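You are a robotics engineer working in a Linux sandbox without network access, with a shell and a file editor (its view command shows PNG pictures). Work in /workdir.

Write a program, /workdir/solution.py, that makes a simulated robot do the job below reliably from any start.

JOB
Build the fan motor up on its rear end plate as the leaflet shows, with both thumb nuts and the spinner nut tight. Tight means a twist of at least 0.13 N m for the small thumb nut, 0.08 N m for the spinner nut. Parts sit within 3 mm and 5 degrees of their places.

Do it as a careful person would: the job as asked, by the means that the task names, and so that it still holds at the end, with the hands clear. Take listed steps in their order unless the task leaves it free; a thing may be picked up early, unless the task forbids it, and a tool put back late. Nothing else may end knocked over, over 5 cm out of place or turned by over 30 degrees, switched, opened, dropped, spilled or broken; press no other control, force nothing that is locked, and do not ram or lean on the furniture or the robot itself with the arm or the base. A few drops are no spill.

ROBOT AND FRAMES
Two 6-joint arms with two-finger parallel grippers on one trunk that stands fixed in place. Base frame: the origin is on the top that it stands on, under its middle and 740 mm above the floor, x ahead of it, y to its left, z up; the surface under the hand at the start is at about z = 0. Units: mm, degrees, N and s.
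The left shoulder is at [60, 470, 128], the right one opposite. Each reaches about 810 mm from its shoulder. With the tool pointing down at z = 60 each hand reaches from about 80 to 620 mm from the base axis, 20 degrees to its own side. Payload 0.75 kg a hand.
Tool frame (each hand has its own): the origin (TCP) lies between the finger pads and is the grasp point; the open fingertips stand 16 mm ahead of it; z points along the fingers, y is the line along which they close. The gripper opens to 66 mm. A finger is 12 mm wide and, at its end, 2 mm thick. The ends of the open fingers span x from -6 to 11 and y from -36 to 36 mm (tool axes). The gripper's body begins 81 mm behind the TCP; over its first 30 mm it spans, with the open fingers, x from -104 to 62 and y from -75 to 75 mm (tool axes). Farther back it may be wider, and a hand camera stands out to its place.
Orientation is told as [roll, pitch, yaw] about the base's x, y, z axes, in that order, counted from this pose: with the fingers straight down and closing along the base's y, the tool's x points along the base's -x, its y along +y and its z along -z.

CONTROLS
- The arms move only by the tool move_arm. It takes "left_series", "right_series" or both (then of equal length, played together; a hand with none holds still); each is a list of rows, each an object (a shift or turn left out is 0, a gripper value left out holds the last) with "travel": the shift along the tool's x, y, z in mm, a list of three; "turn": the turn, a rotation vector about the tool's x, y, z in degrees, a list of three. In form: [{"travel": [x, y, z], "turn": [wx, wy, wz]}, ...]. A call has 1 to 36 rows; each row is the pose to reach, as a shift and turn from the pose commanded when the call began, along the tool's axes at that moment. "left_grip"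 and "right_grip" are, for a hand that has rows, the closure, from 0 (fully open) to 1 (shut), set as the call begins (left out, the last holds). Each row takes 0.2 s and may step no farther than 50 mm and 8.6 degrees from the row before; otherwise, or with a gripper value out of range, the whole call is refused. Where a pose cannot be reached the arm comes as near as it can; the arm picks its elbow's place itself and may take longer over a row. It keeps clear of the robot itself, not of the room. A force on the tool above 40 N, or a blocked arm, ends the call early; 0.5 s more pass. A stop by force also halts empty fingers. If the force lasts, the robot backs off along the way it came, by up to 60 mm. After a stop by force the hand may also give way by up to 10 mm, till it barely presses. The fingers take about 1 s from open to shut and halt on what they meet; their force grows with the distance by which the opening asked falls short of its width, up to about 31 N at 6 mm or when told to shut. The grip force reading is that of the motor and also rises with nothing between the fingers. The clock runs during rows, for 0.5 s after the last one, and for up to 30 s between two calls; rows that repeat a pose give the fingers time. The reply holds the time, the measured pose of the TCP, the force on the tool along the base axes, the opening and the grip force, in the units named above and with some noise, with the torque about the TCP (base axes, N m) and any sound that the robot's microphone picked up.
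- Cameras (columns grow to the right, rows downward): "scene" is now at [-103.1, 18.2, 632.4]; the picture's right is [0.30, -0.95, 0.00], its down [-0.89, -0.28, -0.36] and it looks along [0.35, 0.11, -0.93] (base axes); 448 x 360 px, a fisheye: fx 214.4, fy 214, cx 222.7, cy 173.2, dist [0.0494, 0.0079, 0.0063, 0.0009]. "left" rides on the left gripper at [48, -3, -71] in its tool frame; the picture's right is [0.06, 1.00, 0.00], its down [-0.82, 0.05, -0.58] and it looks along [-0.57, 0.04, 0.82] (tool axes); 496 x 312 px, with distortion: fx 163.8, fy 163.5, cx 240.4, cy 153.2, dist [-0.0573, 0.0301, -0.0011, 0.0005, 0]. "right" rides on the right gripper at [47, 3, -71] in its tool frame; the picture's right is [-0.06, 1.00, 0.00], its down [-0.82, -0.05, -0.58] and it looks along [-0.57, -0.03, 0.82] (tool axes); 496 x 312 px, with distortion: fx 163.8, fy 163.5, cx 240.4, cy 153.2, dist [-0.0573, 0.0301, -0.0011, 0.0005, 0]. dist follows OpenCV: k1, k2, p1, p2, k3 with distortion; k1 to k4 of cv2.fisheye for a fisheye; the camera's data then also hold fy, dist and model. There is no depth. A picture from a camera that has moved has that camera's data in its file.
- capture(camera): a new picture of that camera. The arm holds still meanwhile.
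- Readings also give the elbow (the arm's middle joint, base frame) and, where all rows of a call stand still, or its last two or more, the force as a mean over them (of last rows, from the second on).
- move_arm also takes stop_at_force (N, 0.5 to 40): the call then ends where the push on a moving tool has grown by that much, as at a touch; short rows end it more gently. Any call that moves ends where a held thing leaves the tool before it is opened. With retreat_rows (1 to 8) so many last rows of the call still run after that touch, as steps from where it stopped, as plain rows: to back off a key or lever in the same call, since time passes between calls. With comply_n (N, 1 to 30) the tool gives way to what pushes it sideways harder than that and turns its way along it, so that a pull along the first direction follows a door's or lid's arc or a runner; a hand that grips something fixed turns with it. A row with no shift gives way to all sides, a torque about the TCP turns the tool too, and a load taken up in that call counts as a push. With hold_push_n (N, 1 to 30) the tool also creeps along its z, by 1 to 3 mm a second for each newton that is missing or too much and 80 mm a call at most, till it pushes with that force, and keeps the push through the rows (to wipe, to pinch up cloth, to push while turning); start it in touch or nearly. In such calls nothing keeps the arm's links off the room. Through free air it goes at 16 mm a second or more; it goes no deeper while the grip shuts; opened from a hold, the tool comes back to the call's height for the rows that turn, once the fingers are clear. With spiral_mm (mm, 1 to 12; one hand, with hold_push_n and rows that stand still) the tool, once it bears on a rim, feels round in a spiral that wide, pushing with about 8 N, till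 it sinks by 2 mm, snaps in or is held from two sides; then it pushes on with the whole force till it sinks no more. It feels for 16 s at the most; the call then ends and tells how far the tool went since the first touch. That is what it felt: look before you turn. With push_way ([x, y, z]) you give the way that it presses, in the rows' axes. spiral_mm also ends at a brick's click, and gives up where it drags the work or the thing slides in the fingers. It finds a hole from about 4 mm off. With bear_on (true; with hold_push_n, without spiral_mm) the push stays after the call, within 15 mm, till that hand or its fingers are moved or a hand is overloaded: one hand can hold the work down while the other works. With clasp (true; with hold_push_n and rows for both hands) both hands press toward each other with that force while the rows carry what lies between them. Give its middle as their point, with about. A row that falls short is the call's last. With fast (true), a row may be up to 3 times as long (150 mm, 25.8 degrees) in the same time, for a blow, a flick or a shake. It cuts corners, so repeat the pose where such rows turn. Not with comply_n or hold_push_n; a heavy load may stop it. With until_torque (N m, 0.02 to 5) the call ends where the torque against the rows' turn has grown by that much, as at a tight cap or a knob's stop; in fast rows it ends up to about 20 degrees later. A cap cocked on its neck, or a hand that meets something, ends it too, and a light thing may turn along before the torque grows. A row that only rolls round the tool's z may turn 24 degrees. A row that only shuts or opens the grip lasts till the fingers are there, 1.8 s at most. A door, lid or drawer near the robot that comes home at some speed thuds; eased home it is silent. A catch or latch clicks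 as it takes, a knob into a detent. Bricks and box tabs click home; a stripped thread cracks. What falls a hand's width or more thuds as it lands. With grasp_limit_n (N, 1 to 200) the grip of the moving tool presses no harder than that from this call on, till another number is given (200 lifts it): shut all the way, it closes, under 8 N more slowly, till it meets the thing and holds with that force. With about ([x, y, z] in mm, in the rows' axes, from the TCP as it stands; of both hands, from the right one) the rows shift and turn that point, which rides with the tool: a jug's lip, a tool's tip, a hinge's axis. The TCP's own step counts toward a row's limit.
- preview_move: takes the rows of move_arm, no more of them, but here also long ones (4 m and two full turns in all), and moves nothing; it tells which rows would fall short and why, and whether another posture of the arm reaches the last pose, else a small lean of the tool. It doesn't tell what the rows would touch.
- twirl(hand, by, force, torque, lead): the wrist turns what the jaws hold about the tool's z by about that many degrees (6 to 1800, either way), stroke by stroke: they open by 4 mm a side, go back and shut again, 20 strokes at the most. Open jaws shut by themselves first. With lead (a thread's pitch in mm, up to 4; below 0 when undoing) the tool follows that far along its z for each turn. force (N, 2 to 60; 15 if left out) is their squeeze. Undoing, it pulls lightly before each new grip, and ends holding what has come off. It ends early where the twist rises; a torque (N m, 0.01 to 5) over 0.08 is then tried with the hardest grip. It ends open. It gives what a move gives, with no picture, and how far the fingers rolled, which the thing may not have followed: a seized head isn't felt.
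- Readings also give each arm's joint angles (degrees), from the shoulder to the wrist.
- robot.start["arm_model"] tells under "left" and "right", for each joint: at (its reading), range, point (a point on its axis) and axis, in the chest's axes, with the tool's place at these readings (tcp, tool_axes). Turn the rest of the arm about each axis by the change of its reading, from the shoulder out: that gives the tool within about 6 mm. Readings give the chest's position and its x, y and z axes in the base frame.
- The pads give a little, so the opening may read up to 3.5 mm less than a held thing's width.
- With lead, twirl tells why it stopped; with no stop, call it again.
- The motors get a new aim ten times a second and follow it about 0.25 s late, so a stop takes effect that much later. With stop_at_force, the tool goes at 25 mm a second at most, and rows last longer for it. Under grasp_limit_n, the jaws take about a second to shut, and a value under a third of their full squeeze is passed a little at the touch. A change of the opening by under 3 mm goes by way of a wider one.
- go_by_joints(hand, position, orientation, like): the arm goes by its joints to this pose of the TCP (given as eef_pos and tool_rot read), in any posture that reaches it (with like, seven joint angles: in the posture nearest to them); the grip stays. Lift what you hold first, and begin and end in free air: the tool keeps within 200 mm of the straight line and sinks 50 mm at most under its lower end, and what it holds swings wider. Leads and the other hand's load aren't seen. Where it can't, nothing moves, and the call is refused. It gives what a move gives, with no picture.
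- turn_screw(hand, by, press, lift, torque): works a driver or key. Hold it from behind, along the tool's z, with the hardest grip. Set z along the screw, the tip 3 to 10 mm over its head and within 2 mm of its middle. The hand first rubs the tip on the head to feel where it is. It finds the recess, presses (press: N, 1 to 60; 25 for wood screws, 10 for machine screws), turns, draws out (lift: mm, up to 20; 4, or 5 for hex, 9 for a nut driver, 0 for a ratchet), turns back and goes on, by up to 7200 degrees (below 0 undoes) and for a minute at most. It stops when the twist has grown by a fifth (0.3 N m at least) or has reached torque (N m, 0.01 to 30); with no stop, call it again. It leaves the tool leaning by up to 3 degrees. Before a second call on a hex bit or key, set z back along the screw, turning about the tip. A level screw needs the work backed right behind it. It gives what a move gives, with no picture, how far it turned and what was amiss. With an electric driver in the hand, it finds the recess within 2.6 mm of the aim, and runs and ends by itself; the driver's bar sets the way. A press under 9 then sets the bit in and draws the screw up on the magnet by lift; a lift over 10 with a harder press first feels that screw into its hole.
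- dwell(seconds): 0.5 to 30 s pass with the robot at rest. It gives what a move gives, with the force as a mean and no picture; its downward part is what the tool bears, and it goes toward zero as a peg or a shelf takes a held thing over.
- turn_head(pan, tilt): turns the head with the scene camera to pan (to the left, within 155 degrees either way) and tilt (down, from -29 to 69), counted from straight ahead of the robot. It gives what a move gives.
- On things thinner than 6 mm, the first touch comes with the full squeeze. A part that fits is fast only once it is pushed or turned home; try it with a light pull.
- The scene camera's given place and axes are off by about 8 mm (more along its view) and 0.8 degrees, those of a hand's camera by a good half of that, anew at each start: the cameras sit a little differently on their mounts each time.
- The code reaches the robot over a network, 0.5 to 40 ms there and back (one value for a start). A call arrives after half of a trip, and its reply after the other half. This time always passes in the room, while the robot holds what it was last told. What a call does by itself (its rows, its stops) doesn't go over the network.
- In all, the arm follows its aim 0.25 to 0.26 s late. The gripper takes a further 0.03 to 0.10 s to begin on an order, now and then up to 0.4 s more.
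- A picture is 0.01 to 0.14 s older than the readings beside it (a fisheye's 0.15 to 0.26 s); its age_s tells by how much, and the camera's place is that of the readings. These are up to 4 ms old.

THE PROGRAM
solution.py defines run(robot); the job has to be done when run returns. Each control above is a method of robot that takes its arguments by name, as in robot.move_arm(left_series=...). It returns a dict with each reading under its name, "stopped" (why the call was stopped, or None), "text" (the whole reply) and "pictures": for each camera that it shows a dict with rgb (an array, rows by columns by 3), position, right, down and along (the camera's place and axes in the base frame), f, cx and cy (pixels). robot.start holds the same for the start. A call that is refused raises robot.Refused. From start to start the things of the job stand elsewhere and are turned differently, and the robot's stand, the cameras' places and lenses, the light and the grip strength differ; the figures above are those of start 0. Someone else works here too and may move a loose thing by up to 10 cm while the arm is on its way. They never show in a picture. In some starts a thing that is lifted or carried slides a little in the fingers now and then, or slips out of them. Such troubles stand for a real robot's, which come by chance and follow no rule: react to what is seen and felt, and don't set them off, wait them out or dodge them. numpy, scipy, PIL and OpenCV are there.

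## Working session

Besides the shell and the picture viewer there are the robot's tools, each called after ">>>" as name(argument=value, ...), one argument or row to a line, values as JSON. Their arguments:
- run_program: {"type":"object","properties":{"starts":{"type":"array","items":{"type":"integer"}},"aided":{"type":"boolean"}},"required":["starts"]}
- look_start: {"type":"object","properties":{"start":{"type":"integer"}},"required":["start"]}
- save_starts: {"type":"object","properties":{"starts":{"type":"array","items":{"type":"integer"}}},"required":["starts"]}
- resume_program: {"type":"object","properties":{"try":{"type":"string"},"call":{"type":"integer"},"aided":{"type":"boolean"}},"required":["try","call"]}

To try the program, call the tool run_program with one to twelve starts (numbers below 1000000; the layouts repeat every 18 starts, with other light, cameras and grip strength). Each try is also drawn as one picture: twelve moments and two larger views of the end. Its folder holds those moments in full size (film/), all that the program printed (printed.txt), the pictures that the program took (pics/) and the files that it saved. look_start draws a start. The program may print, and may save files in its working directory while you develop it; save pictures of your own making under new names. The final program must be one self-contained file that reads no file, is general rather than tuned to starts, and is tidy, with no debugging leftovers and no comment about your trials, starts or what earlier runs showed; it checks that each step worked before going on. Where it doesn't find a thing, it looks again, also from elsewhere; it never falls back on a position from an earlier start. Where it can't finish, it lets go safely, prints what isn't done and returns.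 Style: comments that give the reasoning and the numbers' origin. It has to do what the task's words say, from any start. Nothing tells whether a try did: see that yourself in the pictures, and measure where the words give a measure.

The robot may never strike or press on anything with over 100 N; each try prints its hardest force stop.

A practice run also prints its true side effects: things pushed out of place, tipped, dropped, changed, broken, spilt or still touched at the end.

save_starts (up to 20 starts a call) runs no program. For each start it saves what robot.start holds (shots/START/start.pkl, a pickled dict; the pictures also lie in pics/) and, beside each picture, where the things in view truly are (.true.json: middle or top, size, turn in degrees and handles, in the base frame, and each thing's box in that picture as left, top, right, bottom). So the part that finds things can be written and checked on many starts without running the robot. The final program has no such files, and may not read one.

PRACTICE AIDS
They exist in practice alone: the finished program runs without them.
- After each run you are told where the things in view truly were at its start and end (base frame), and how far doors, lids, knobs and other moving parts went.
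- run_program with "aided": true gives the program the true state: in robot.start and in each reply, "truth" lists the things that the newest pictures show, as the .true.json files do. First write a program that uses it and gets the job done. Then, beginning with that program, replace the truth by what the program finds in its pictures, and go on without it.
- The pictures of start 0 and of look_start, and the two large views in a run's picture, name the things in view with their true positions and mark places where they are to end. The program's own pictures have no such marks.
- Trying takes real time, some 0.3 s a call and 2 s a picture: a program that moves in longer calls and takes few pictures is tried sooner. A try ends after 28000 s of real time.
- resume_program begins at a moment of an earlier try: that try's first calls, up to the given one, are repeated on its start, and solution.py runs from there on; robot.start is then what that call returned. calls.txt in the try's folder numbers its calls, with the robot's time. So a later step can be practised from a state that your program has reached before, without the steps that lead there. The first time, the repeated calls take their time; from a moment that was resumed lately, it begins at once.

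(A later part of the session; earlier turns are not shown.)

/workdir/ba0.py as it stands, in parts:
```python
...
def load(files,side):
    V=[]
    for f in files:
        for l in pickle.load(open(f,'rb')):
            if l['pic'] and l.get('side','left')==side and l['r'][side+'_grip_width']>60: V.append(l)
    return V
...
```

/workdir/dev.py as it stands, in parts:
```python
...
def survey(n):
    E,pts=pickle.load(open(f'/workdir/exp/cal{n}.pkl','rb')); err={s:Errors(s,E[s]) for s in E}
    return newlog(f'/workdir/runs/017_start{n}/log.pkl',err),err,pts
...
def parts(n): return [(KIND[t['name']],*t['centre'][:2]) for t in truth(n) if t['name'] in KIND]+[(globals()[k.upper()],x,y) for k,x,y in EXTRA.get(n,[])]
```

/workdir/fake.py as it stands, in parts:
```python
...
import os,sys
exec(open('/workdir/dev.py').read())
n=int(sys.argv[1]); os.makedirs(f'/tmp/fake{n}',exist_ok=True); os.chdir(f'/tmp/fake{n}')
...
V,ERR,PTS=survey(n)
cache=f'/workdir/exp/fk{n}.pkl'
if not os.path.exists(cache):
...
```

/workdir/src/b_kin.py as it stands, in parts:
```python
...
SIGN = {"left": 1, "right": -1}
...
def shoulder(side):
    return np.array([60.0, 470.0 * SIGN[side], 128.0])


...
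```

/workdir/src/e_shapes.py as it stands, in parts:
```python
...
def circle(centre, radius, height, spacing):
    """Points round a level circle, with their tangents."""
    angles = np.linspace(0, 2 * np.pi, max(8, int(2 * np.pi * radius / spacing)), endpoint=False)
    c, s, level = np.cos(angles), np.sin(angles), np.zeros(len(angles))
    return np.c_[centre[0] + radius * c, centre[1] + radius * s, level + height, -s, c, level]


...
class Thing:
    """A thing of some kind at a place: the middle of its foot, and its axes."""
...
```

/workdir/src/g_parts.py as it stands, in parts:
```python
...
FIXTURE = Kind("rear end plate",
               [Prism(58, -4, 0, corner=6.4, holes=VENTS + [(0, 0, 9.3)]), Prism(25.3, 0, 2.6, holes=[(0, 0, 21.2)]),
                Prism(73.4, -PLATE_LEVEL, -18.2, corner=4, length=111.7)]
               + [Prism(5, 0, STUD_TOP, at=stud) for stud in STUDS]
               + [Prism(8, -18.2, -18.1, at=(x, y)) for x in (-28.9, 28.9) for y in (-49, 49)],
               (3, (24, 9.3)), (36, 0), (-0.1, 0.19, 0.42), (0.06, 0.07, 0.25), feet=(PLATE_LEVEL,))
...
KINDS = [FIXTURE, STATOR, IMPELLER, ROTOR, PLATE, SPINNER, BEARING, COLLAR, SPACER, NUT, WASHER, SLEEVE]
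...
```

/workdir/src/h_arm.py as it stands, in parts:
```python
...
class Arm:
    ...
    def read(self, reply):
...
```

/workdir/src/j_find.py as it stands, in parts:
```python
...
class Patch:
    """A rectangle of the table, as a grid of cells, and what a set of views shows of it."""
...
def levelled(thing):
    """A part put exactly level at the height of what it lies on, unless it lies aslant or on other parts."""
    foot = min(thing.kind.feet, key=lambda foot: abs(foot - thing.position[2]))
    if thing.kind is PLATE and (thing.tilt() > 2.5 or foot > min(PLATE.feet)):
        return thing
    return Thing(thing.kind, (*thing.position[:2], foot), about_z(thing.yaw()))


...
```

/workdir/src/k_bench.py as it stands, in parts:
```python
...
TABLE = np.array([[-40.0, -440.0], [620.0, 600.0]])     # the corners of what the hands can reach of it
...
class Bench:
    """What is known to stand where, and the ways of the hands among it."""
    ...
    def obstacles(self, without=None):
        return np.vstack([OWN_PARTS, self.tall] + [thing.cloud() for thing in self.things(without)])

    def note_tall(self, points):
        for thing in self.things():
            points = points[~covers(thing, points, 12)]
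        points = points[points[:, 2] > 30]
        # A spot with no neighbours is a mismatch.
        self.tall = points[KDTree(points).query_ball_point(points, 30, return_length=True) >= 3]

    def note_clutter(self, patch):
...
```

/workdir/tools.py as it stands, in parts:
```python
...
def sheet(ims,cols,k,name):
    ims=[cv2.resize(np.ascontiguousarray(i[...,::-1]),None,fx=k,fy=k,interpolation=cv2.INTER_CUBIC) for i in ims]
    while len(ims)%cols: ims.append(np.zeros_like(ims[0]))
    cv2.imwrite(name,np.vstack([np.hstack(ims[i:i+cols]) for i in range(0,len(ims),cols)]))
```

```bash
cd /workdir && cat src/j_find.py; cat dev.py tools.py
```

```text
# ------------------------------------------------------------ finding things

CELL = 1.25         # mm for each cell of a map of the table


class Patch:
    """A rectangle of the table, as a grid of cells, and what a set of views shows of it."""

    def __init__(self, views, low, high):
        self.views, self.low = views, np.array(low, float)
        self.size = np.int32(np.ceil((np.array(high) - low) / CELL / 8)) * 8
        self._edges = {}

    def place(self, cells):
        return self.low + np.array(cells) * CELL

    def flattened(self, view, height):
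        """The view's picture laid on a level: its cells, their colours, and how finely the view shows each."""
        reach = 1.3 * (view.position[2] - height)
        first, last = (np.int32(np.clip((view.position[:2] + way * reach - self.low) / CELL / 8, 0, self.size // 8)) * 8
                       for way in (-1, 1))
        if (last - first).min() < 16:
            return None
        xs, ys = (self.low[i] + (np.arange(first[i], last[i], 4) + 1.5) * CELL for i in (0, 1))
        points = np.stack(np.broadcast_arrays(xs[:, None], ys, height), axis=-1)
        pixels = cv2.resize(np.float32(view.project(points)), None, fx=4, fy=4)
        ranges = np.linalg.norm(points - view.position, axis=-1)
        fineness = (view.position[2] - height) * view.matrix[0, 0] / ranges**2 * (ranges < 1.6 * reach / 1.3)
        free = cv2.erode(cv2.remap(view.free(), pixels, None, cv2.INTER_NEAREST), np.ones((5, 5), np.uint8))
        return ((slice(first[0], last[0]), slice(first[1], last[1])),
                cv2.remap(np.float32(view.rgb), pixels, None, cv2.INTER_CUBIC),
                cv2.resize(np.float32(fineness), None, fx=4, fy=4) * (free > 0))

    def edges(self, height):
        """Edges that the views agree on at a level, as complex numbers: their size tells how clear an
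        edge is (up to 1), their angle is twice that of its normal."""
        if height not in self._edges:
            total, weights = np.zeros(self.size, np.complex64), np.full(self.size, 0.02, np.float32)
            for cells, rgb, fineness in filter(None, (self.flattened(view, height) for view in self.views)):
                gx, gy = (cv2.Scharr(rgb, -1, *order, scale=1 / 32) for order in ((0, 1), (1, 0)))
                mean = np.full((1, 3), 1 / 3, np.float32)
                edge = cv2.transform(gx * gx - gy * gy, mean) + 2j * cv2.transform(gx * gy, mean)
                contrast = np.sqrt(abs(edge)) + 1e-3
                total[cells] += edge / (contrast * (contrast + 6 * CELL * fineness)) * fineness**3
                weights[cells] += fineness**3
            self._edges[height] = total / weights
        return self._edges[height]

    def rings(self, height, diameters, count):
        """The places where these concentric circles fit best at a level, with their scores."""
        half = int(max(diameters) / 2 / CELL) + 3
        offsets = (np.arange(-half, half + 1)[:, None] + 1j * np.arange(-half, half + 1)) * CELL
        band = sum(np.exp(-((abs(offsets) - diameter / 2) / 0.8)**2) / diameter**0.5 for diameter in diameters)
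        kernel, edges = band / band.sum() * np.exp(2j * np.angle(offsets)), self.edges(height)
        score = sum(cv2.filter2D(np.ascontiguousarray(part(edges)), -1, np.float32(part(kernel)))
                    for part in (np.real, np.imag))
        peaks = np.argwhere((score == cv2.dilate(score, np.ones((9, 9), np.uint8))) & (score > 0.05))
        peaks = peaks[np.argsort(-score[tuple(peaks.T)])[:count]]
        return [(self.place(peak), score[tuple(peak)]) for peak in peaks]


def nearest_views(views, thing, count):
    """The views that show the thing's top from nearest."""
    rim = circle(CENTRE, 12, thing.kind.rings[0], 10.0)[:, :3] @ thing.axes.T + thing.position
    showing = [view for view in views if view.shows(rim).all()]
    return sorted(showing, key=lambda view: np.linalg.norm(view.position - rim[0]))[:count]


def colour_misfit(thing, views):
    """How many of its kind's spreads the thing's colour is off."""
    diameter, height = thing.kind.paint
    points = circle(CENTRE, diameter / 2, height, 2.0)[:, :3] @ thing.axes.T + thing.position
    # 8 grey levels are added, so that the grain in dark things does not make a colour.
    red, green, blue = np.median([np.log((sample(view.rgb, view.project(points)).mean(0) + 8) / (view.table_colour() + 8))
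                                  for view in views], axis=0)
    colour = np.array([red - green, blue - green, (red + green + blue) / 3])
    return np.linalg.norm((colour - thing.kind.colour) / thing.kind.colour_spread)


def covers(thing, points, margin=0.0):
    """Whether points lie over or under the thing."""
    local = (np.asarray(points)[..., :2] - thing.position[:2]) @ thing.axes[:2, :2]
    return np.any([(local @ solid.normals[:-2, :2].T < solid.offsets[:-2] + margin).all(-1)
                   for solid in thing.shape if isinstance(solid, Prism)], axis=0)


def settle_on_edges(thing, views, others):
    """Fits a thing that is known to within a few millimetres. Returns it with the share of edges found."""
    kind, lean = thing.kind, 0
    if kind.square:
        thing = search(thing, views[:3], 2, [(0, 0, yaw) for yaw in range(0, 90, 6)], others)[0]
    if kind is PLATE:
        # It is wide and flat, and may lie aslant on other things.
        leans = [(x, y, 0) for x in range(-21, 22, 7) for y in range(-21, 22, 7) if np.hypot(x, y) < 23]
        thing, lean = search(thing, views[:4], 3, leans, others, range(-6, 7, 2))[0], 4
    if kind.square or kind is FIXTURE:
        yaws = (0, 90) if kind.square else range(-6, 7, 2)
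        thing = fit(thing, views, [2, 2, 1.5, lean, lean, 4], others, reaches=(2, 1.5))[0]
        thing = search(thing, views, 1, [(0, 0, yaw) for yaw in yaws], others)[0]
    return fit(thing, views, [2, 2, 1.5, lean, lean, 3], others, reaches=(1.5, 1, 1))


def levelled(thing):
    """A part put exactly level at the height of what it lies on, unless it lies aslant or on other parts."""
    foot = min(thing.kind.feet, key=lambda foot: abs(foot - thing.position[2]))
    if thing.kind is PLATE and (thing.tilt() > 2.5 or foot > min(PLATE.feet)):
        return thing
    return Thing(thing.kind, (*thing.position[:2], foot), about_z(thing.yaw()))


def sightings(patch, kind, others):
    """Things of a kind that a patch may show, clear of the others, each with its merit."""
    level, diameters = kind.rings
    for foot in kind.feet:
        for place, _ in patch.rings(foot + level, diameters, 6 if kind.large else 30):
            thing = Thing(kind, (*place, foot))
            if any(covers(other, place) for other in others):
                continue
            views = nearest_views(patch.views, thing, 6)
            if len(views) >= 2 and colour_misfit(thing, views) < 3.6:
                near = [other for other in others if np.linalg.norm(other.position[:2] - place) < 110]
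                thing, share = settle_on_edges(thing, views, near)
                # Real parts show half their edges or more; a colour one spread off weighs like 3 % of them.
                yield thing, share - 0.03 * colour_misfit(thing, views)**2


def alike(thing, other):
    return thing.kind is other.kind and np.linalg.norm(thing.position - other.position) < 4


def find(patch, wanted, known, fixed, doubted):
    """The best matches for a list of kinds, from the patch or among the known things, with their merits.

    Doubted things are earlier matches that did not hold from near."""
    found = {}
    # Large things go first, since their holes and rims look like small rings.
    for group in [[kind] for kind in KINDS if kind.large] + [[kind for kind in KINDS if not kind.large]]:
        candidates = {thing: merit for thing, merit in known.items() if thing.kind in group}
        for kind in group:
            if sum(thing.kind is kind and merit > 0.5 for thing, merit in known.items()) < wanted.count(kind):
                for thing, merit in sightings(patch, kind, fixed + list(found)):
                    candidates[thing] = merit - 0.12 * sum(alike(thing, other) for other in doubted)
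        for thing in sorted(candidates, key=candidates.get, reverse=True):
            if (candidates[thing] > 0.28 and not any(covers(other, thing.position, 2) for other in found)
                    and sum(other.kind is thing.kind for other in found) < wanted.count(thing.kind)):
                found[thing] = candidates[thing]
    return found


def across_rail(views, thing):
    """The direction (degrees) across the rail that a thing lies on, from the edges next to it."""
    patch = Patch(views, thing.position[:2] - 20, thing.position[:2] + 20)
    distance = np.linalg.norm(patch.place(np.moveaxis(np.indices(patch.size), 0, -1)) - thing.position[:2], axis=-1)
    return np.angle(patch.edges(RAIL)[(distance > 9) & (distance < 17)].mean(), deg=True) / 2


def blade_gap(view, impeller):
    """The direction (degrees) of a gap between the impeller's five blades."""
    points = circle(CENTRE, 52, 6, 2.0)[:, :3] + impeller.position
    points = points[view.shows(points)]
    red, green, _ = np.log(sample(view.rgb, view.project(points)) + 8.0).T
    angles = np.arctan2(*(points - impeller.position).T[1::-1])
    # The blades are blue-green, and nothing under them is.
    return np.angle((np.exp(5j * angles) * (red - green - np.mean(red - green))).sum(), deg=True) / 5
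import glob,pickle,json,sys,time
for _f in sorted(glob.glob('/workdir/src/*.py')): exec(compile(open(_f).read(),_f,'exec'))
from tools import truth,start,plot,sheet
np.set_printoptions(precision=2,suppress=True,linewidth=200)
def oldviews(files,errors):
    V=[]
    for f in files:
        for l in pickle.load(open(f,'rb')):
            s=l.get('side','left')
            if l['pic'] and s!='scene':
                r=l['r']; o=r[s+'_tool_rot']; v=View(l['pic'],errors[s],inverse(s,np.array(r[s+'_eef_pos']),tool_axes(o[2],o[1],o[0])),r[s+'_grip_width']); v.tag=l['tag']; V.append(v)
    return V
def level(v,centre,z,half,res=0.25):
    g=np.arange(-half,half,res); P=np.stack(np.broadcast_arrays(centre[0]-g[:,None],centre[1]-g[None,:],z),-1)
    return sample(v.rgb,v.project(P),cv2.INTER_CUBIC)
def draw(v,pts,k=5,box=None,gamma=.75):
    uv=v.project(pts) if pts.shape[-1]==3 else pts
    if box is None:
        c=(uv.min(0)+uv.max(0))/2; h=max((uv.max(0)-uv.min(0)).max()/2+8,15); box=(c[0]-h,c[1]-h,2*h,2*h); k=k/(2*h) if k>20 else k
    M=np.array([[k,0,-box[0]*k],[0,k,-box[1]*k]],float)
    im=cv2.warpAffine((255*(v.rgb/255.)**gamma).astype(np.uint8),M,(int(round(box[2]*k)),int(round(box[3]*k))),flags=cv2.INTER_CUBIC)
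    for p in (uv-box[:2])*k: cv2.circle(im,tuple(int(x) for x in np.round(p*8)),7,(0,255,0),-1,cv2.LINE_AA,3)
    return im
def newlog(path,errors=None):
    if errors is None:
        E=pickle.load(open('/workdir/exp/err1.pkl','rb')); errors={s:Errors(s,E[s]) for s in E}
    out=[]
    for e in pickle.load(open(path,'rb')):
        if len(e)==5: v=View(e[1],errors[e[2]],e[3],e[4]); v.tag=e[0]; v.fit=None; out.append(v)
        elif e[0]=='fit': out[-1].fit=e[1]
    return out
def crop(v,p,h,size=400,pts=None):
    c=v.project(np.array([p],float))[0]; d=np.linalg.norm(v.position-p); r=h*164/d*1.15
    return cv2.resize(draw(v,np.zeros((0,2)) if pts is None else pts,size/(2*r),(c[0]-r,c[1]-r,2*r,2*r)),(size,size))
STARTS=[0,1,2,4,6,9,10,12,13,14,16,17]
COUNT={k:{BEARING:2,SLEEVE:4,WASHER:2,NUT:2}.get(k,1) for k in KINDS}
def survey(n):
    E,pts=pickle.load(open(f'/workdir/exp/cal{n}.pkl','rb')); err={s:Errors(s,E[s]) for s in E}
    return newlog(f'/workdir/runs/017_start{n}/log.pkl',err),err,pts
KIND={"motor bearing":BEARING,"stud sleeve":SLEEVE,"wound stator":STATOR,"motor rotor":ROTOR,"shaft spacer":SPACER,"front end plate":PLATE,"fibre washer":WASHER,"small thumb nut":NUT,"drive collar":COLLAR,"fan impeller":IMPELLER,"spinner nut":SPINNER}
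EXTRA={0:[('spinner',197,-98)],4:[('sleeve',341,278)],6:[('nut',159,-141)],9:[('washer',458,283),('washer',421,282)],10:[('sleeve',288,350),('washer',381,343),('washer',347,333)],12:[('bearing',96,210),('bearing',74,162),('sleeve',512,305),('spacer',169,288)],13:[('sleeve',168,-87),('spacer',89,233),('nut',137,34)],17:[('washer',371,300),('nut',109,41)],1:[('spinner',113,-5)]}
def parts(n): return [(KIND[t['name']],*t['centre'][:2]) for t in truth(n) if t['name'] in KIND]+[(globals()[k.upper()],x,y) for k,x,y in EXTRA.get(n,[])]
import pickle, json, numpy as np, cv2
def start(n): return pickle.load(open(f'/workdir/shots/{n}/start.pkl','rb'))
def truth(n):
    seen={}
    for c in ('scene','left','right'):
        for t in json.load(open(f'/workdir/shots/{n}/pics/000_{c}.true.json'))['things']:
            seen[(t['name'],tuple(t['centre']))]=t
    return list(seen.values())
def up(rgb,k,name):
    cv2.imwrite(name,cv2.resize(rgb[...,::-1],None,fx=k,fy=k,interpolation=cv2.INTER_CUBIC))
from scipy.spatial.transform import Rotation as Rot
def camR(p): return np.array([p['right'],p['down'],p['along']],float).T
def KD(p):
    return np.array([[p['f'],0,p['cx']],[0,p['fy'],p['cy']],[0,0,1.]]), np.array(p['dist'],float)
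def ray(p,uv):
    K,D=KD(p); uv=np.array(uv,float).reshape(-1,1,2)
    n=(cv2.fisheye.undistortPoints(uv,K,D) if p['model']=='fisheye' else cv2.undistortPoints(uv,K,D)).reshape(-1,2)
    d=np.c_[n,np.ones(len(n))]@camR(p).T
    return d/np.linalg.norm(d,axis=1,keepdims=True)
def onplane(p,uv,z=0):
    d=ray(p,uv); c=np.array(p['position'],float)
    return c+d*((z-c[2])/d[:,2])[:,None]
def proj(p,X):
    K,D=KD(p); X=(np.array(X,float).reshape(-1,3)-p['position'])@camR(p)
    if p['model']=='fisheye': return cv2.fisheye.projectPoints(X.reshape(-1,1,3),np.zeros(3),np.zeros(3),K,D)[0].reshape(-1,2)
    return cv2.projectPoints(X,np.zeros(3),np.zeros(3),K,D)[0].reshape(-1,2)
def plot(series,name,W=1400,H=260):
    """series: list of (title, [y arrays])"""
    out=[]
    for title,ys in series:
        im=np.full((H,W,3),255,np.uint8); lo=min(np.nanmin(y) for y in ys); hi=max(np.nanmax(y) for y in ys)+1e-9
        n=max(len(y) for y in ys)
        for k,y in enumerate(ys):
            pts=np.c_[50+np.arange(len(y))*(W-60)/max(n-1,1),H-10-(np.array(y)-lo)/(hi-lo)*(H-30)].astype(np.int32)
            col=[(200,0,0),(0,0,220),(0,150,0),(0,140,200),(150,0,150),(0,0,0)][k%6]
            cv2.polylines(im,[pts],False,col,1,cv2.LINE_AA)
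            if n<300:
                for q in pts: cv2.circle(im,tuple(map(int,q)),2,col,-1)
        cv2.putText(im,f'{title} [{lo:.2f},{hi:.2f}]',(60,14),0,0.5,(0,0,0),1); im[-1]=0; out.append(im)
    cv2.imwrite(name,np.vstack(out))
def sheet(ims,cols,k,name):
    ims=[cv2.resize(np.ascontiguousarray(i[...,::-1]),None,fx=k,fy=k,interpolation=cv2.INTER_CUBIC) for i in ims]
    while len(ims)%cols: ims.append(np.zeros_like(ims[0]))
    cv2.imwrite(name,np.vstack([np.hstack(ims[i:i+cols]) for i in range(0,len(ims),cols)]))
```

```bash
cd /workdir && cat > t7.py <<'EOF'
exec(open('/workdir/dev.py').read())
ims=[]
for n in [0,13,2,6]:
    V,ERR,PTS=survey(n)
    BY={k.name:k for k in KINDS}
    F={Thing(BY[k],p,a):m for k,p,a,m in pickle.load(open(f'exp/fk{n}.pkl','rb'))}
    b=Bench()
    for t,m in F.items():
        if t.kind is FIXTURE: b.built.append(t)
        else: b.loose[levelled(t)]=m
    b.note_tall(PTS); P=Patch(V,*TABLE); b.note_clutter(P)
    im=np.full((660,1040,3),255,np.uint8)
    px=lambda p:(int(600-p[1]),int(620-p[0]))
    for p in b.clutter: cv2.circle(im,px(p),1,(0,160,0),-1)
    for p in b.obstacles(): cv2.circle(im,px(p),1,(200,0,0),-1)
    for s in SIGN: cv2.circle(im,px(shoulder(s)),570,(0,0,200),1)
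    for t in b.loose: cv2.putText(im,t.kind.name.split()[-1],px(t.position),0,.4,(0,0,0),1)
    cv2.putText(im,str(n),(10,30),0,1,(0,0,0),2)
    ims.append(im)
sheet(ims,2,.9,'v/maps.png')
EOF
python t7.py; grep -n "impeller" /tmp/fake0/log.txt /tmp/fake13/log.txt | head -30
```

```text
/tmp/fake0/log.txt:41:82 106s found stator(424.1 356.4 0.0 y0):0.55 impeller(411.2 -85.3 0.0):0.57 rotor(341.1 -190.0 0.0):0.46 plate(373.0 105.1 6.4 y52 t6.9):0.75 sleeve(172.0 81.9 0.0):0.79 collar(436.3 11.2 0.0):0.79 spinner(195.8 -96.6 0.0):0.72 nut(240.8 222.5 0.0):0.71 washer(330.9 267.4 17.0):0.71 sleeve(266.5 442.6 0.0):0.70 sleeve(157.3 -54.1 0.0):0.70 washer(364.4 280.3 17.0):0.68 sleeve(183.5 20.0 0.0):0.66 nut(365.5 21.5 0.0):0.64 bearing(120.7 87.9 17.0):0.59 spacer(215.3 43.5 0.0):0.56 bearing(122.9 142.3 17.0):0.50
/tmp/fake0/log.txt:64:129 180s found [373.04 105.06   6.43] stator(424.1 356.4 0.0 y0):0.55 impeller(411.2 -85.3 0.0):0.57 rotor(341.1 -190.0 0.0):0.46 sleeve(172.0 81.9 0.0):0.79 collar(436.3 11.2 0.0):0.79 spinner(195.8 -96.6 0.0):0.72 nut(240.8 222.5 0.0):0.71 washer(330.9 267.4 17.0):0.71 sleeve(266.5 442.6 0.0):0.70 sleeve(157.3 -54.1 0.0):0.70 washer(364.4 280.3 17.0):0.68 sleeve(183.5 20.0 0.0):0.66 nut(365.5 21.5 0.0):0.64 bearing(120.7 87.9 17.0):0.59 spacer(215.3 43.5 0.0):0.56 bearing(122.9 142.3 17.0):0.50 plate(150.0 240.0 1.7 y120):1.00
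/tmp/fake0/log.txt:380:786 1162s STEP impeller
/tmp/fake0/log.txt:381:786 1162s pick impeller(411.2 -85.3 0.0) right yaw 60 lean 0 room 40.0 merit 6.1 open 44
/tmp/fake0/log.txt:384:791 1171s seen impeller(411.2 -85.3 0.0) [0. 0. 0.] 0.60 0.60 1.00
/tmp/fake0/log.txt:386:798 1179s held impeller(-0.1 0.0 17.0) [-0. -0.  0.] 0.60 27.50
/tmp/fake0/log.txt:387:799 1179s TROUBLE there is no free spot for the impeller 
/tmp/fake0/log.txt:397:821 1216s found [411.13 -85.31  21.95] spinner(195.8 -96.6 0.0):0.72 impeller(310.0 380.0 0.0):0.60
/tmp/fake0/log.txt:398:821 1216s pick impeller(310.0 380.0 0.0) left yaw -15 lean 0 room 40.0 merit 10.2 open 44
/tmp/fake0/log.txt:401:826 1224s seen impeller(310.0 380.0 0.0) [0. 0. 0.] 0.60 0.60 1.00
/tmp/fake0/log.txt:403:833 1232s held impeller(-0.0 0.0 17.0) [-0.  0.  0.] 0.60 27.50
/tmp/fake0/log.txt:404:835 1236s held impeller(-0.0 0.0 17.0) [ 0.  0. -0.] 0.60 27.50
/tmp/fake0/log.txt:408:843 1246s inspect impeller [0. 0. 0.] 0.00 0.60 0.60 1.00
/tmp/fake13/log.txt:41:82 106s found stator(107.8 101.8 0.0 y46):0.52 impeller(337.7 -120.8 0.0):0.87 rotor(155.8 -333.6 0.0):0.65 plate(357.1 337.3 1.7 y89):0.84 collar(330.3 -19.5 0.0):0.80 sleeve(376.6 57.0 0.0):0.75 nut(231.7 -165.6 0.0):0.73 washer(342.6 228.0 17.0):0.71 sleeve(170.5 -84.4 0.0):0.71 washer(378.4 226.0 17.0):0.71 sleeve(211.5 8.8 0.0):0.70 sleeve(87.8 -60.7 0.0):0.68 spinner(351.1 -272.8 0.0):0.68 nut(137.5 36.2 0.0):0.66 bearing(253.0 251.2 17.0):0.63 bearing(274.3 201.8 17.0):0.63 spacer(86.8 233.0 0.0):0.61
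/tmp/fake13/log.txt:360:753 1121s STEP impeller
/tmp/fake13/log.txt:361:753 1121s pick impeller(337.7 -120.8 0.0) right yaw 45 lean 0 room 40.0 merit 6.1 open 44
/tmp/fake13/log.txt:364:758 1129s seen impeller(337.7 -120.8 0.0) [0. 0. 0.] 0.60 0.60 1.00
/tmp/fake13/log.txt:366:765 1137s held impeller(-0.0 0.0 17.0) [-0. -0.  0.] 0.60 27.50
/tmp/fake13/log.txt:367:766 1137s TROUBLE there is no free spot for the impeller 
/tmp/fake13/log.txt:377:788 1175s found [ 337.66 -120.95   21.93] spinner(351.1 -272.8 0.0):0.68 impeller(300.0 370.0 0.0):0.60
/tmp/fake13/log.txt:378:788 1175s pick impeller(300.0 370.0 0.0) left yaw -30 lean 0 room 40.0 merit 10.1 open 44
/tmp/fake13/log.txt:381:793 1183s seen impeller(300.0 370.0 0.0) [0. 0. 0.] 0.60 0.60 1.00
/tmp/fake13/log.txt:383:800 1191s held impeller(-0.0 0.0 17.0) [ 0.  0. -0.] 0.60 27.50
/tmp/fake13/log.txt:384:802 1196s held impeller(-0.0 0.0 17.0) [ 0. -0.  0.] 0.60 27.50
/tmp/fake13/log.txt:388:810 1206s inspect impeller [0. 0. 0.] 0.00 0.60 0.60 1.00
```

View /workdir/v/maps.png

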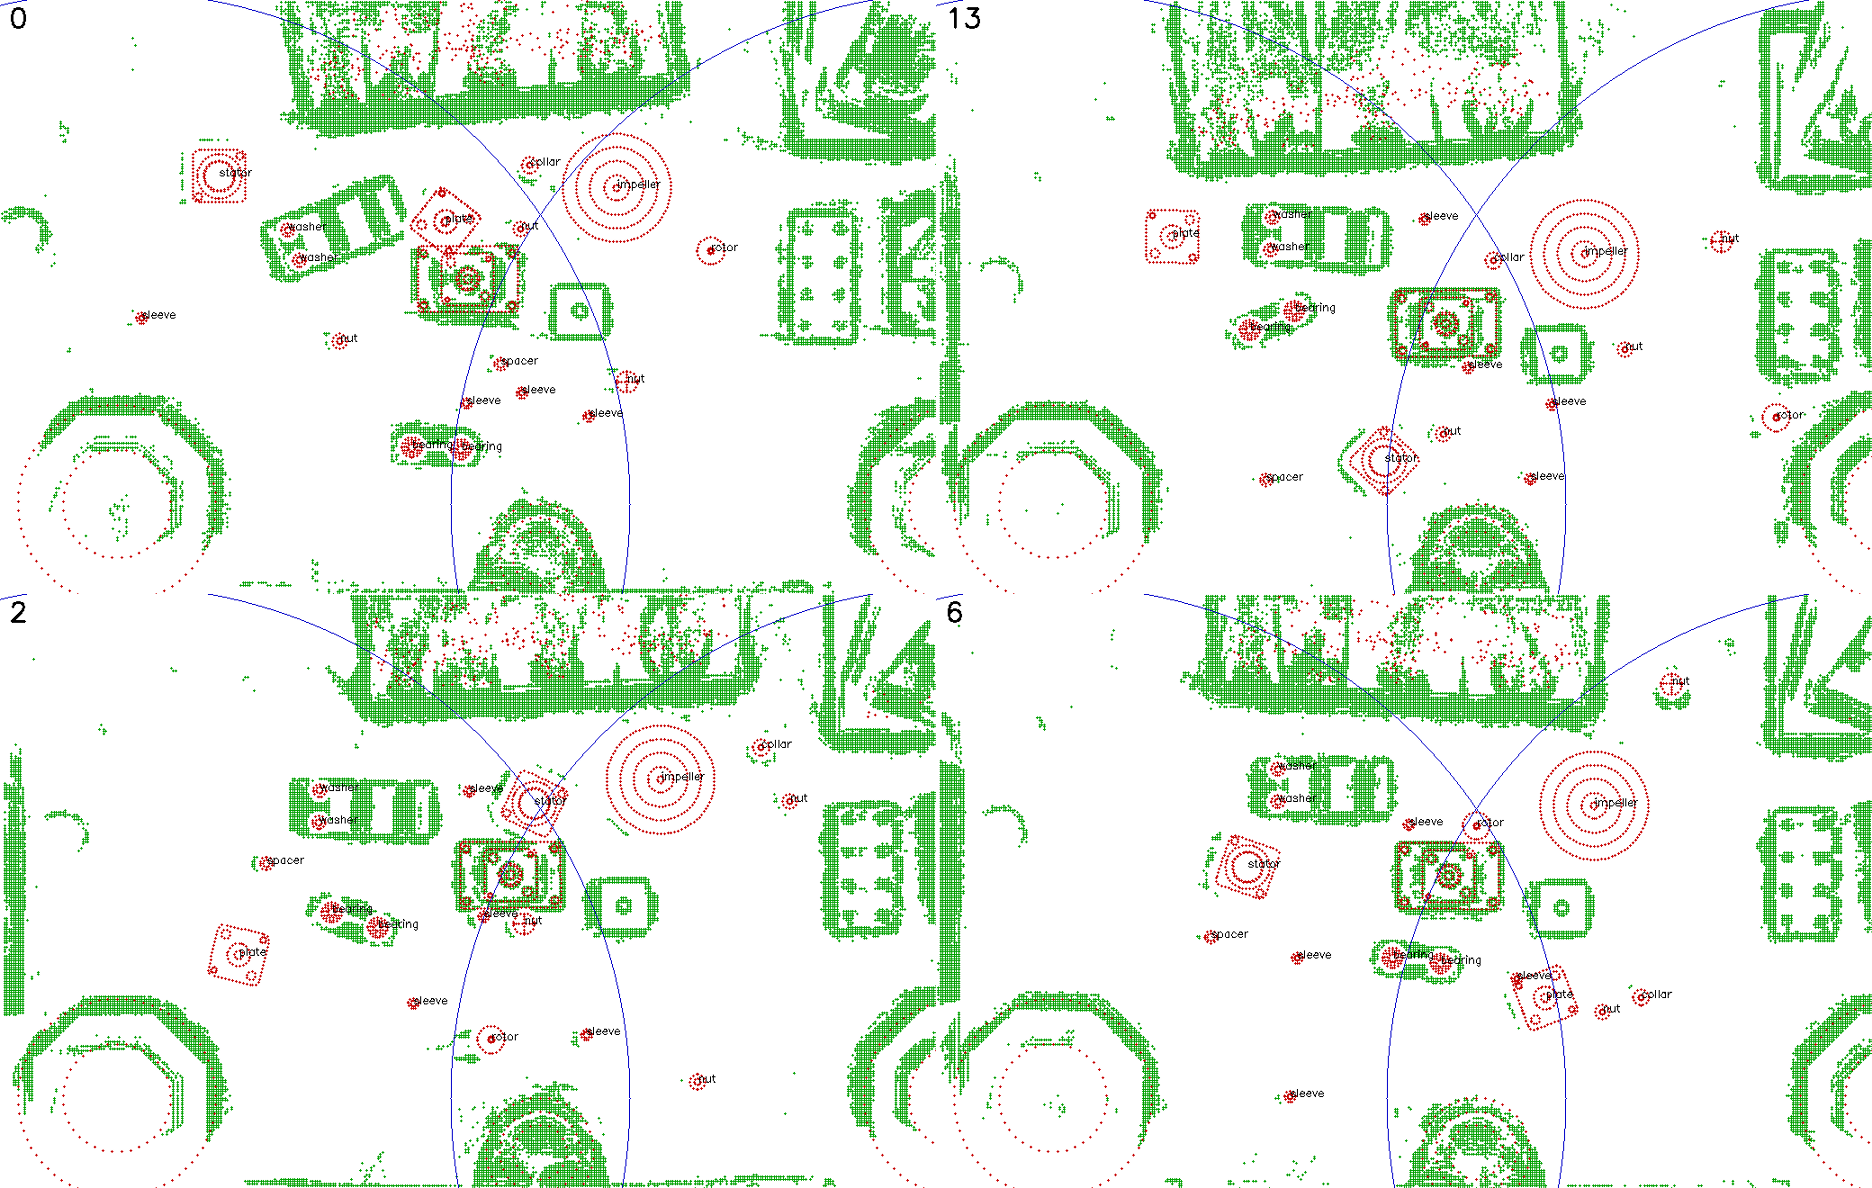

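```bash
cd /workdir && cat > t8.py <<'EOF'
exec(open('/workdir/dev.py').read())
for n in range(18):
    out=[]
    for k,x,y in parts(n):
        d=np.hypot(x-60,y-470)
        if d>565: out.append('%s %.0f'%(k.name.split()[0],d))
    print(n,', '.join(out))
EOF
python t8.py; for n in 0 1 2 4 6 9 10 12 13 14 16 17; do echo "== $n"; grep -E " (pick|set down|in the way) " /tmp/fake$n/log.txt | grep -vE "left yaw -?[0-9]+ lean 0 room (40|[1-9][0-9]|[5-9])\." | cut -d' ' -f3- | cut -c1-110; done
```

```text
0 rotor 718, blue 594, impeller 658, spinner 584
1 sleeve 628, red 583, blue 628, impeller 652, thumb 608
2 stator 571, blue 818, impeller 704, thumb 820
3 thumb 650
4 impeller 633, thumb 683, thumb 666
5 blue 590, impeller 675, spinner 631
6 blue 664, impeller 685, thumb 573, spinner 830, thumb 619
7 rotor 705, blue 571, impeller 629, spinner 787
8 blue 649, impeller 689
9 impeller 611, spinner 667
10 impeller 637, thumb 751, spinner 573
11 rotor 622, impeller 632, spinner 696
12 rotor 592, impeller 663
13 rotor 810, impeller 655, thumb 660, spinner 800, sleeve 567
14 impeller 669, thumb 628
15 impeller 672, thumb 764, thumb 700, spinner 717
16 blue 636, impeller 708
17 impeller 681, spinner 586
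== 0
pick plate(373.0 105.1 6.4 y52 t6.9) left yaw -128 lean 7 room -0.9 merit -2.9 open 66
set down plate(150.0 240.0 1.7 y120) 11.93
in the way nut(365.5 21.5 0.0)
set down nut(190.0 -10.0 0.0) 12.00
pick rotor(341.1 -190.0 0.0) right yaw 45 lean 0 room 40.0 merit 6.2 open 23
set down rotor(130.0 0.0 0.0) 11.95
pick impeller(411.2 -85.3 0.0) right yaw 60 lean 0 room 40.0 merit 6.1 open 44
== 1
pick plate(243.1 118.6 6.1 y99 t8.2) left yaw 9 lean 8 room 5.8 merit 5.3 open 66
set down plate(335.0 380.0 1.7 y60) 11.90
pick sleeve(293.9 -109.9 0.0) right yaw 30 lean 0 room 28.8 merit 5.6 open 28
set down sleeve(140.0 -55.0 0.0) 11.91
pick nut(219.6 -114.6 0.0) right yaw 60 lean 0 room 26.3 merit 5.7 open 32
set down nut(185.0 -55.0 0.0) 11.89
pick collar(183.4 -144.0 0.0) right yaw 75 lean 0 room 40.0 merit 6.2 open 34
set down collar(185.0 -55.0 0.0) 11.98
pick impeller(393.1 -86.2 0.0) right yaw 45 lean 0 room 38.2 merit 6.1 open 44
set down impeller(140.0 110.0 0.0) 11.94
pick spinner(113.0 -3.7 0.0) left yaw -60 lean nan room 9.7 merit 8.6 open 40
== 2
pick sleeve(261.2 62.4 0.0) left yaw 0 lean 12 room 3.3 merit -10.3 open 28
set down sleeve(160.0 0.0 0.0) 11.07
in the way spinner(253.2 17.6 0.0)
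pick spinner(253.2 17.6 0.0) left yaw 180 lean 0 room 3.2 merit 0.6 open 40
set down spinner(190.0 -60.0 0.0) 11.89
pick nut(77.8 -175.0 0.0) right yaw 90 lean 0 room 40.0 merit 6.2 open 32
set down nut(150.0 10.0 0.0) 11.91
pick nut(389.6 -277.6 0.0) right yaw 45 lean 0 room 40.0 merit 5.6 open 32
set down nut(150.0 10.0 0.0) 11.96
pick collar(449.3 -245.8 0.0) right yaw -15 lean 0 room 23.2 merit 4.1 open 34
set down collar(160.0 10.0 0.0) 11.97
pick impeller(413.7 -134.0 0.0) right yaw 60 lean 0 room 40.0 merit 6.1 open 44
set down impeller(170.0 20.0 0.0) 11.90
== 4
pick plate(421.7 122.0 7.5 y8 t10.7) left yaw -82 lean 11 room 14.4 merit 8.9 open 66
set down plate(420.0 380.0 1.7 y90) 11.88
pick nut(267.2 -162.3 0.0) right yaw 15 lean 0 room 16.1 merit 5.1 open 32
set down nut(190.0 -60.0 0.0) 11.98
pick nut(303.8 -166.4 0.0) right yaw 45 lean 0 room 40.0 merit 6.1 open 32
set down nut(190.0 -60.0 0.0) 11.98
in the way spinner(208.4 46.9 0.0)
set down spinner(180.0 10.0 0.0) 11.88
pick impeller(407.3 -55.9 0.0) right yaw 45 lean 0 room 36.6 merit 6.1 open 44
set down impeller(130.0 -70.0 0.0) 11.96
== 6
pick plate(171.4 -77.1 15.5 y111 t2.8) left yaw -69 lean 3 room 9.4 merit 9.2 open 66
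set down plate(120.0 130.0 1.7 y90) 11.92
in the way rotor(362.3 -0.7 0.0)
set down rotor(130.0 10.0 0.0) 11.95
pick nut(155.6 -140.6 0.0) right yaw 90 lean 0 room 25.7 merit 5.6 open 32
set down nut(120.0 0.0 0.0) 11.94
pick collar(171.7 -183.6 0.0) right yaw 75 lean 0 room 40.0 merit 6.1 open 34
set down collar(120.0 0.0 0.0) 11.69
pick impeller(384.7 -131.3 0.0) right yaw 45 lean 0 room 40.0 merit 6.2 open 44
set down impeller(120.0 90.0 0.0) 11.93
pick spinner(519.9 -217.2 0.0) right yaw -0 lean 0 room 28.5 merit 3.9 open 40
set down spinner(130.0 10.0 0.0) 11.93
== 9
pick plate(444.8 266.0 20.7 y23 t3.6) left yaw -67 lean 4 room 35.0 merit 7.3 open 66
set down plate(380.0 390.0 1.7 y90) 11.88
in the way rotor(249.9 88.8 0.0)
set down rotor(180.0 -10.0 0.0) 11.88
in the way spacer(367.4 62.5 0.0)
pick spacer(367.4 62.5 0.0) left yaw -180 lean 24 room 11.2 merit 0.4 open 30
set down spacer(210.0 210.0 0.0) 12.00
pick sleeve(59.4 62.7 0.0) left yaw 45 lean 24 room 18.9 merit -1.4 open 28
set down sleeve(120.0 -30.0 0.0) 11.94
pick washer(390.5 -408.0 17.0) right yaw 97 lean 0 room 40.0 merit -0.5 open 30
set down washer(190.0 -60.0 0.0) 11.96
== 10
pick plate(361.1 292.9 18.0 y168 t0.7) left yaw -102 lean 1 room 22.6 merit 8.8 open 66
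set down plate(180.0 180.0 1.7 y-150) 11.94
pick nut(292.7 -244.0 0.0) right yaw 45 lean 0 room 40.0 merit 6.2 open 32
set down nut(160.0 -30.0 0.0) 11.98
pick impeller(396.7 -71.8 0.0) right yaw 45 lean 0 room 40.0 merit 6.2 open 44
set down impeller(160.0 60.0 0.0) 11.96
== 12
pick rotor(44.3 -122.6 0.0) right yaw 60 lean 0 room 24.1 merit 5.5 open 23
set down rotor(110.0 -70.0 0.0) 11.94
in the way spinner(246.3 167.4 0.0)
set down spinner(210.0 230.0 0.0) 11.89
pick impeller(252.8 -167.2 0.0) right yaw 60 lean 0 room 40.0 merit 6.2 open 44
set down impeller(120.0 -70.0 0.0) 11.93
== 13
pick sleeve(211.5 8.8 0.0) left yaw 15 lean 0 room 2.2 merit -2.7 open 21
pick rotor(155.8 -333.6 0.0) right yaw 60 lean 0 room 40.0 merit 6.2 open 23
set down rotor(150.0 -30.0 0.0) 11.90
pick nut(231.7 -165.6 0.0) right yaw 30 lean 0 room 40.0 merit 5.9 open 32
set down nut(140.0 -70.0 0.0) 11.91
pick impeller(337.7 -120.8 0.0) right yaw 45 lean 0 room 40.0 merit 6.1 open 44
pick spinner(351.1 -272.8 0.0) right yaw 60 lean 0 room 40.0 merit 6.0 open 40
set down spinner(140.0 -70.0 0.0) 11.91
== 14
pick plate(343.2 150.2 3.3 y25 t9.1) left yaw -65 lean 9 room 26.8 merit 9.4 open 66
set down plate(350.0 200.0 1.7 y60) 11.89
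in the way rotor(210.4 70.4 0.0)
set down rotor(110.0 220.0 0.0) 11.91
in the way spinner(193.6 -2.7 0.0)
set down spinner(110.0 50.0 0.0) 11.93
in the way washer(331.5 89.6 17.0)
set down washer(420.0 250.0 0.0) 11.73
== 16
pick plate(343.3 306.9 11.4 y41 t19.8) left yaw 42 lean 20 room 27.1 merit 9.0 open 66
set down plate(290.0 380.0 1.7 y-30) 11.93
== 17
pick plate(383.0 300.4 24.6 y112 t1.3) left yaw -68 lean 1 room 38.7 merit 8.3 open 66
set down plate(160.0 -20.0 1.7 y90) 11.90
pick washer(204.2 -418.8 0.0) right yaw 15 lean 0 room 26.7 merit 2.8 open 30
```

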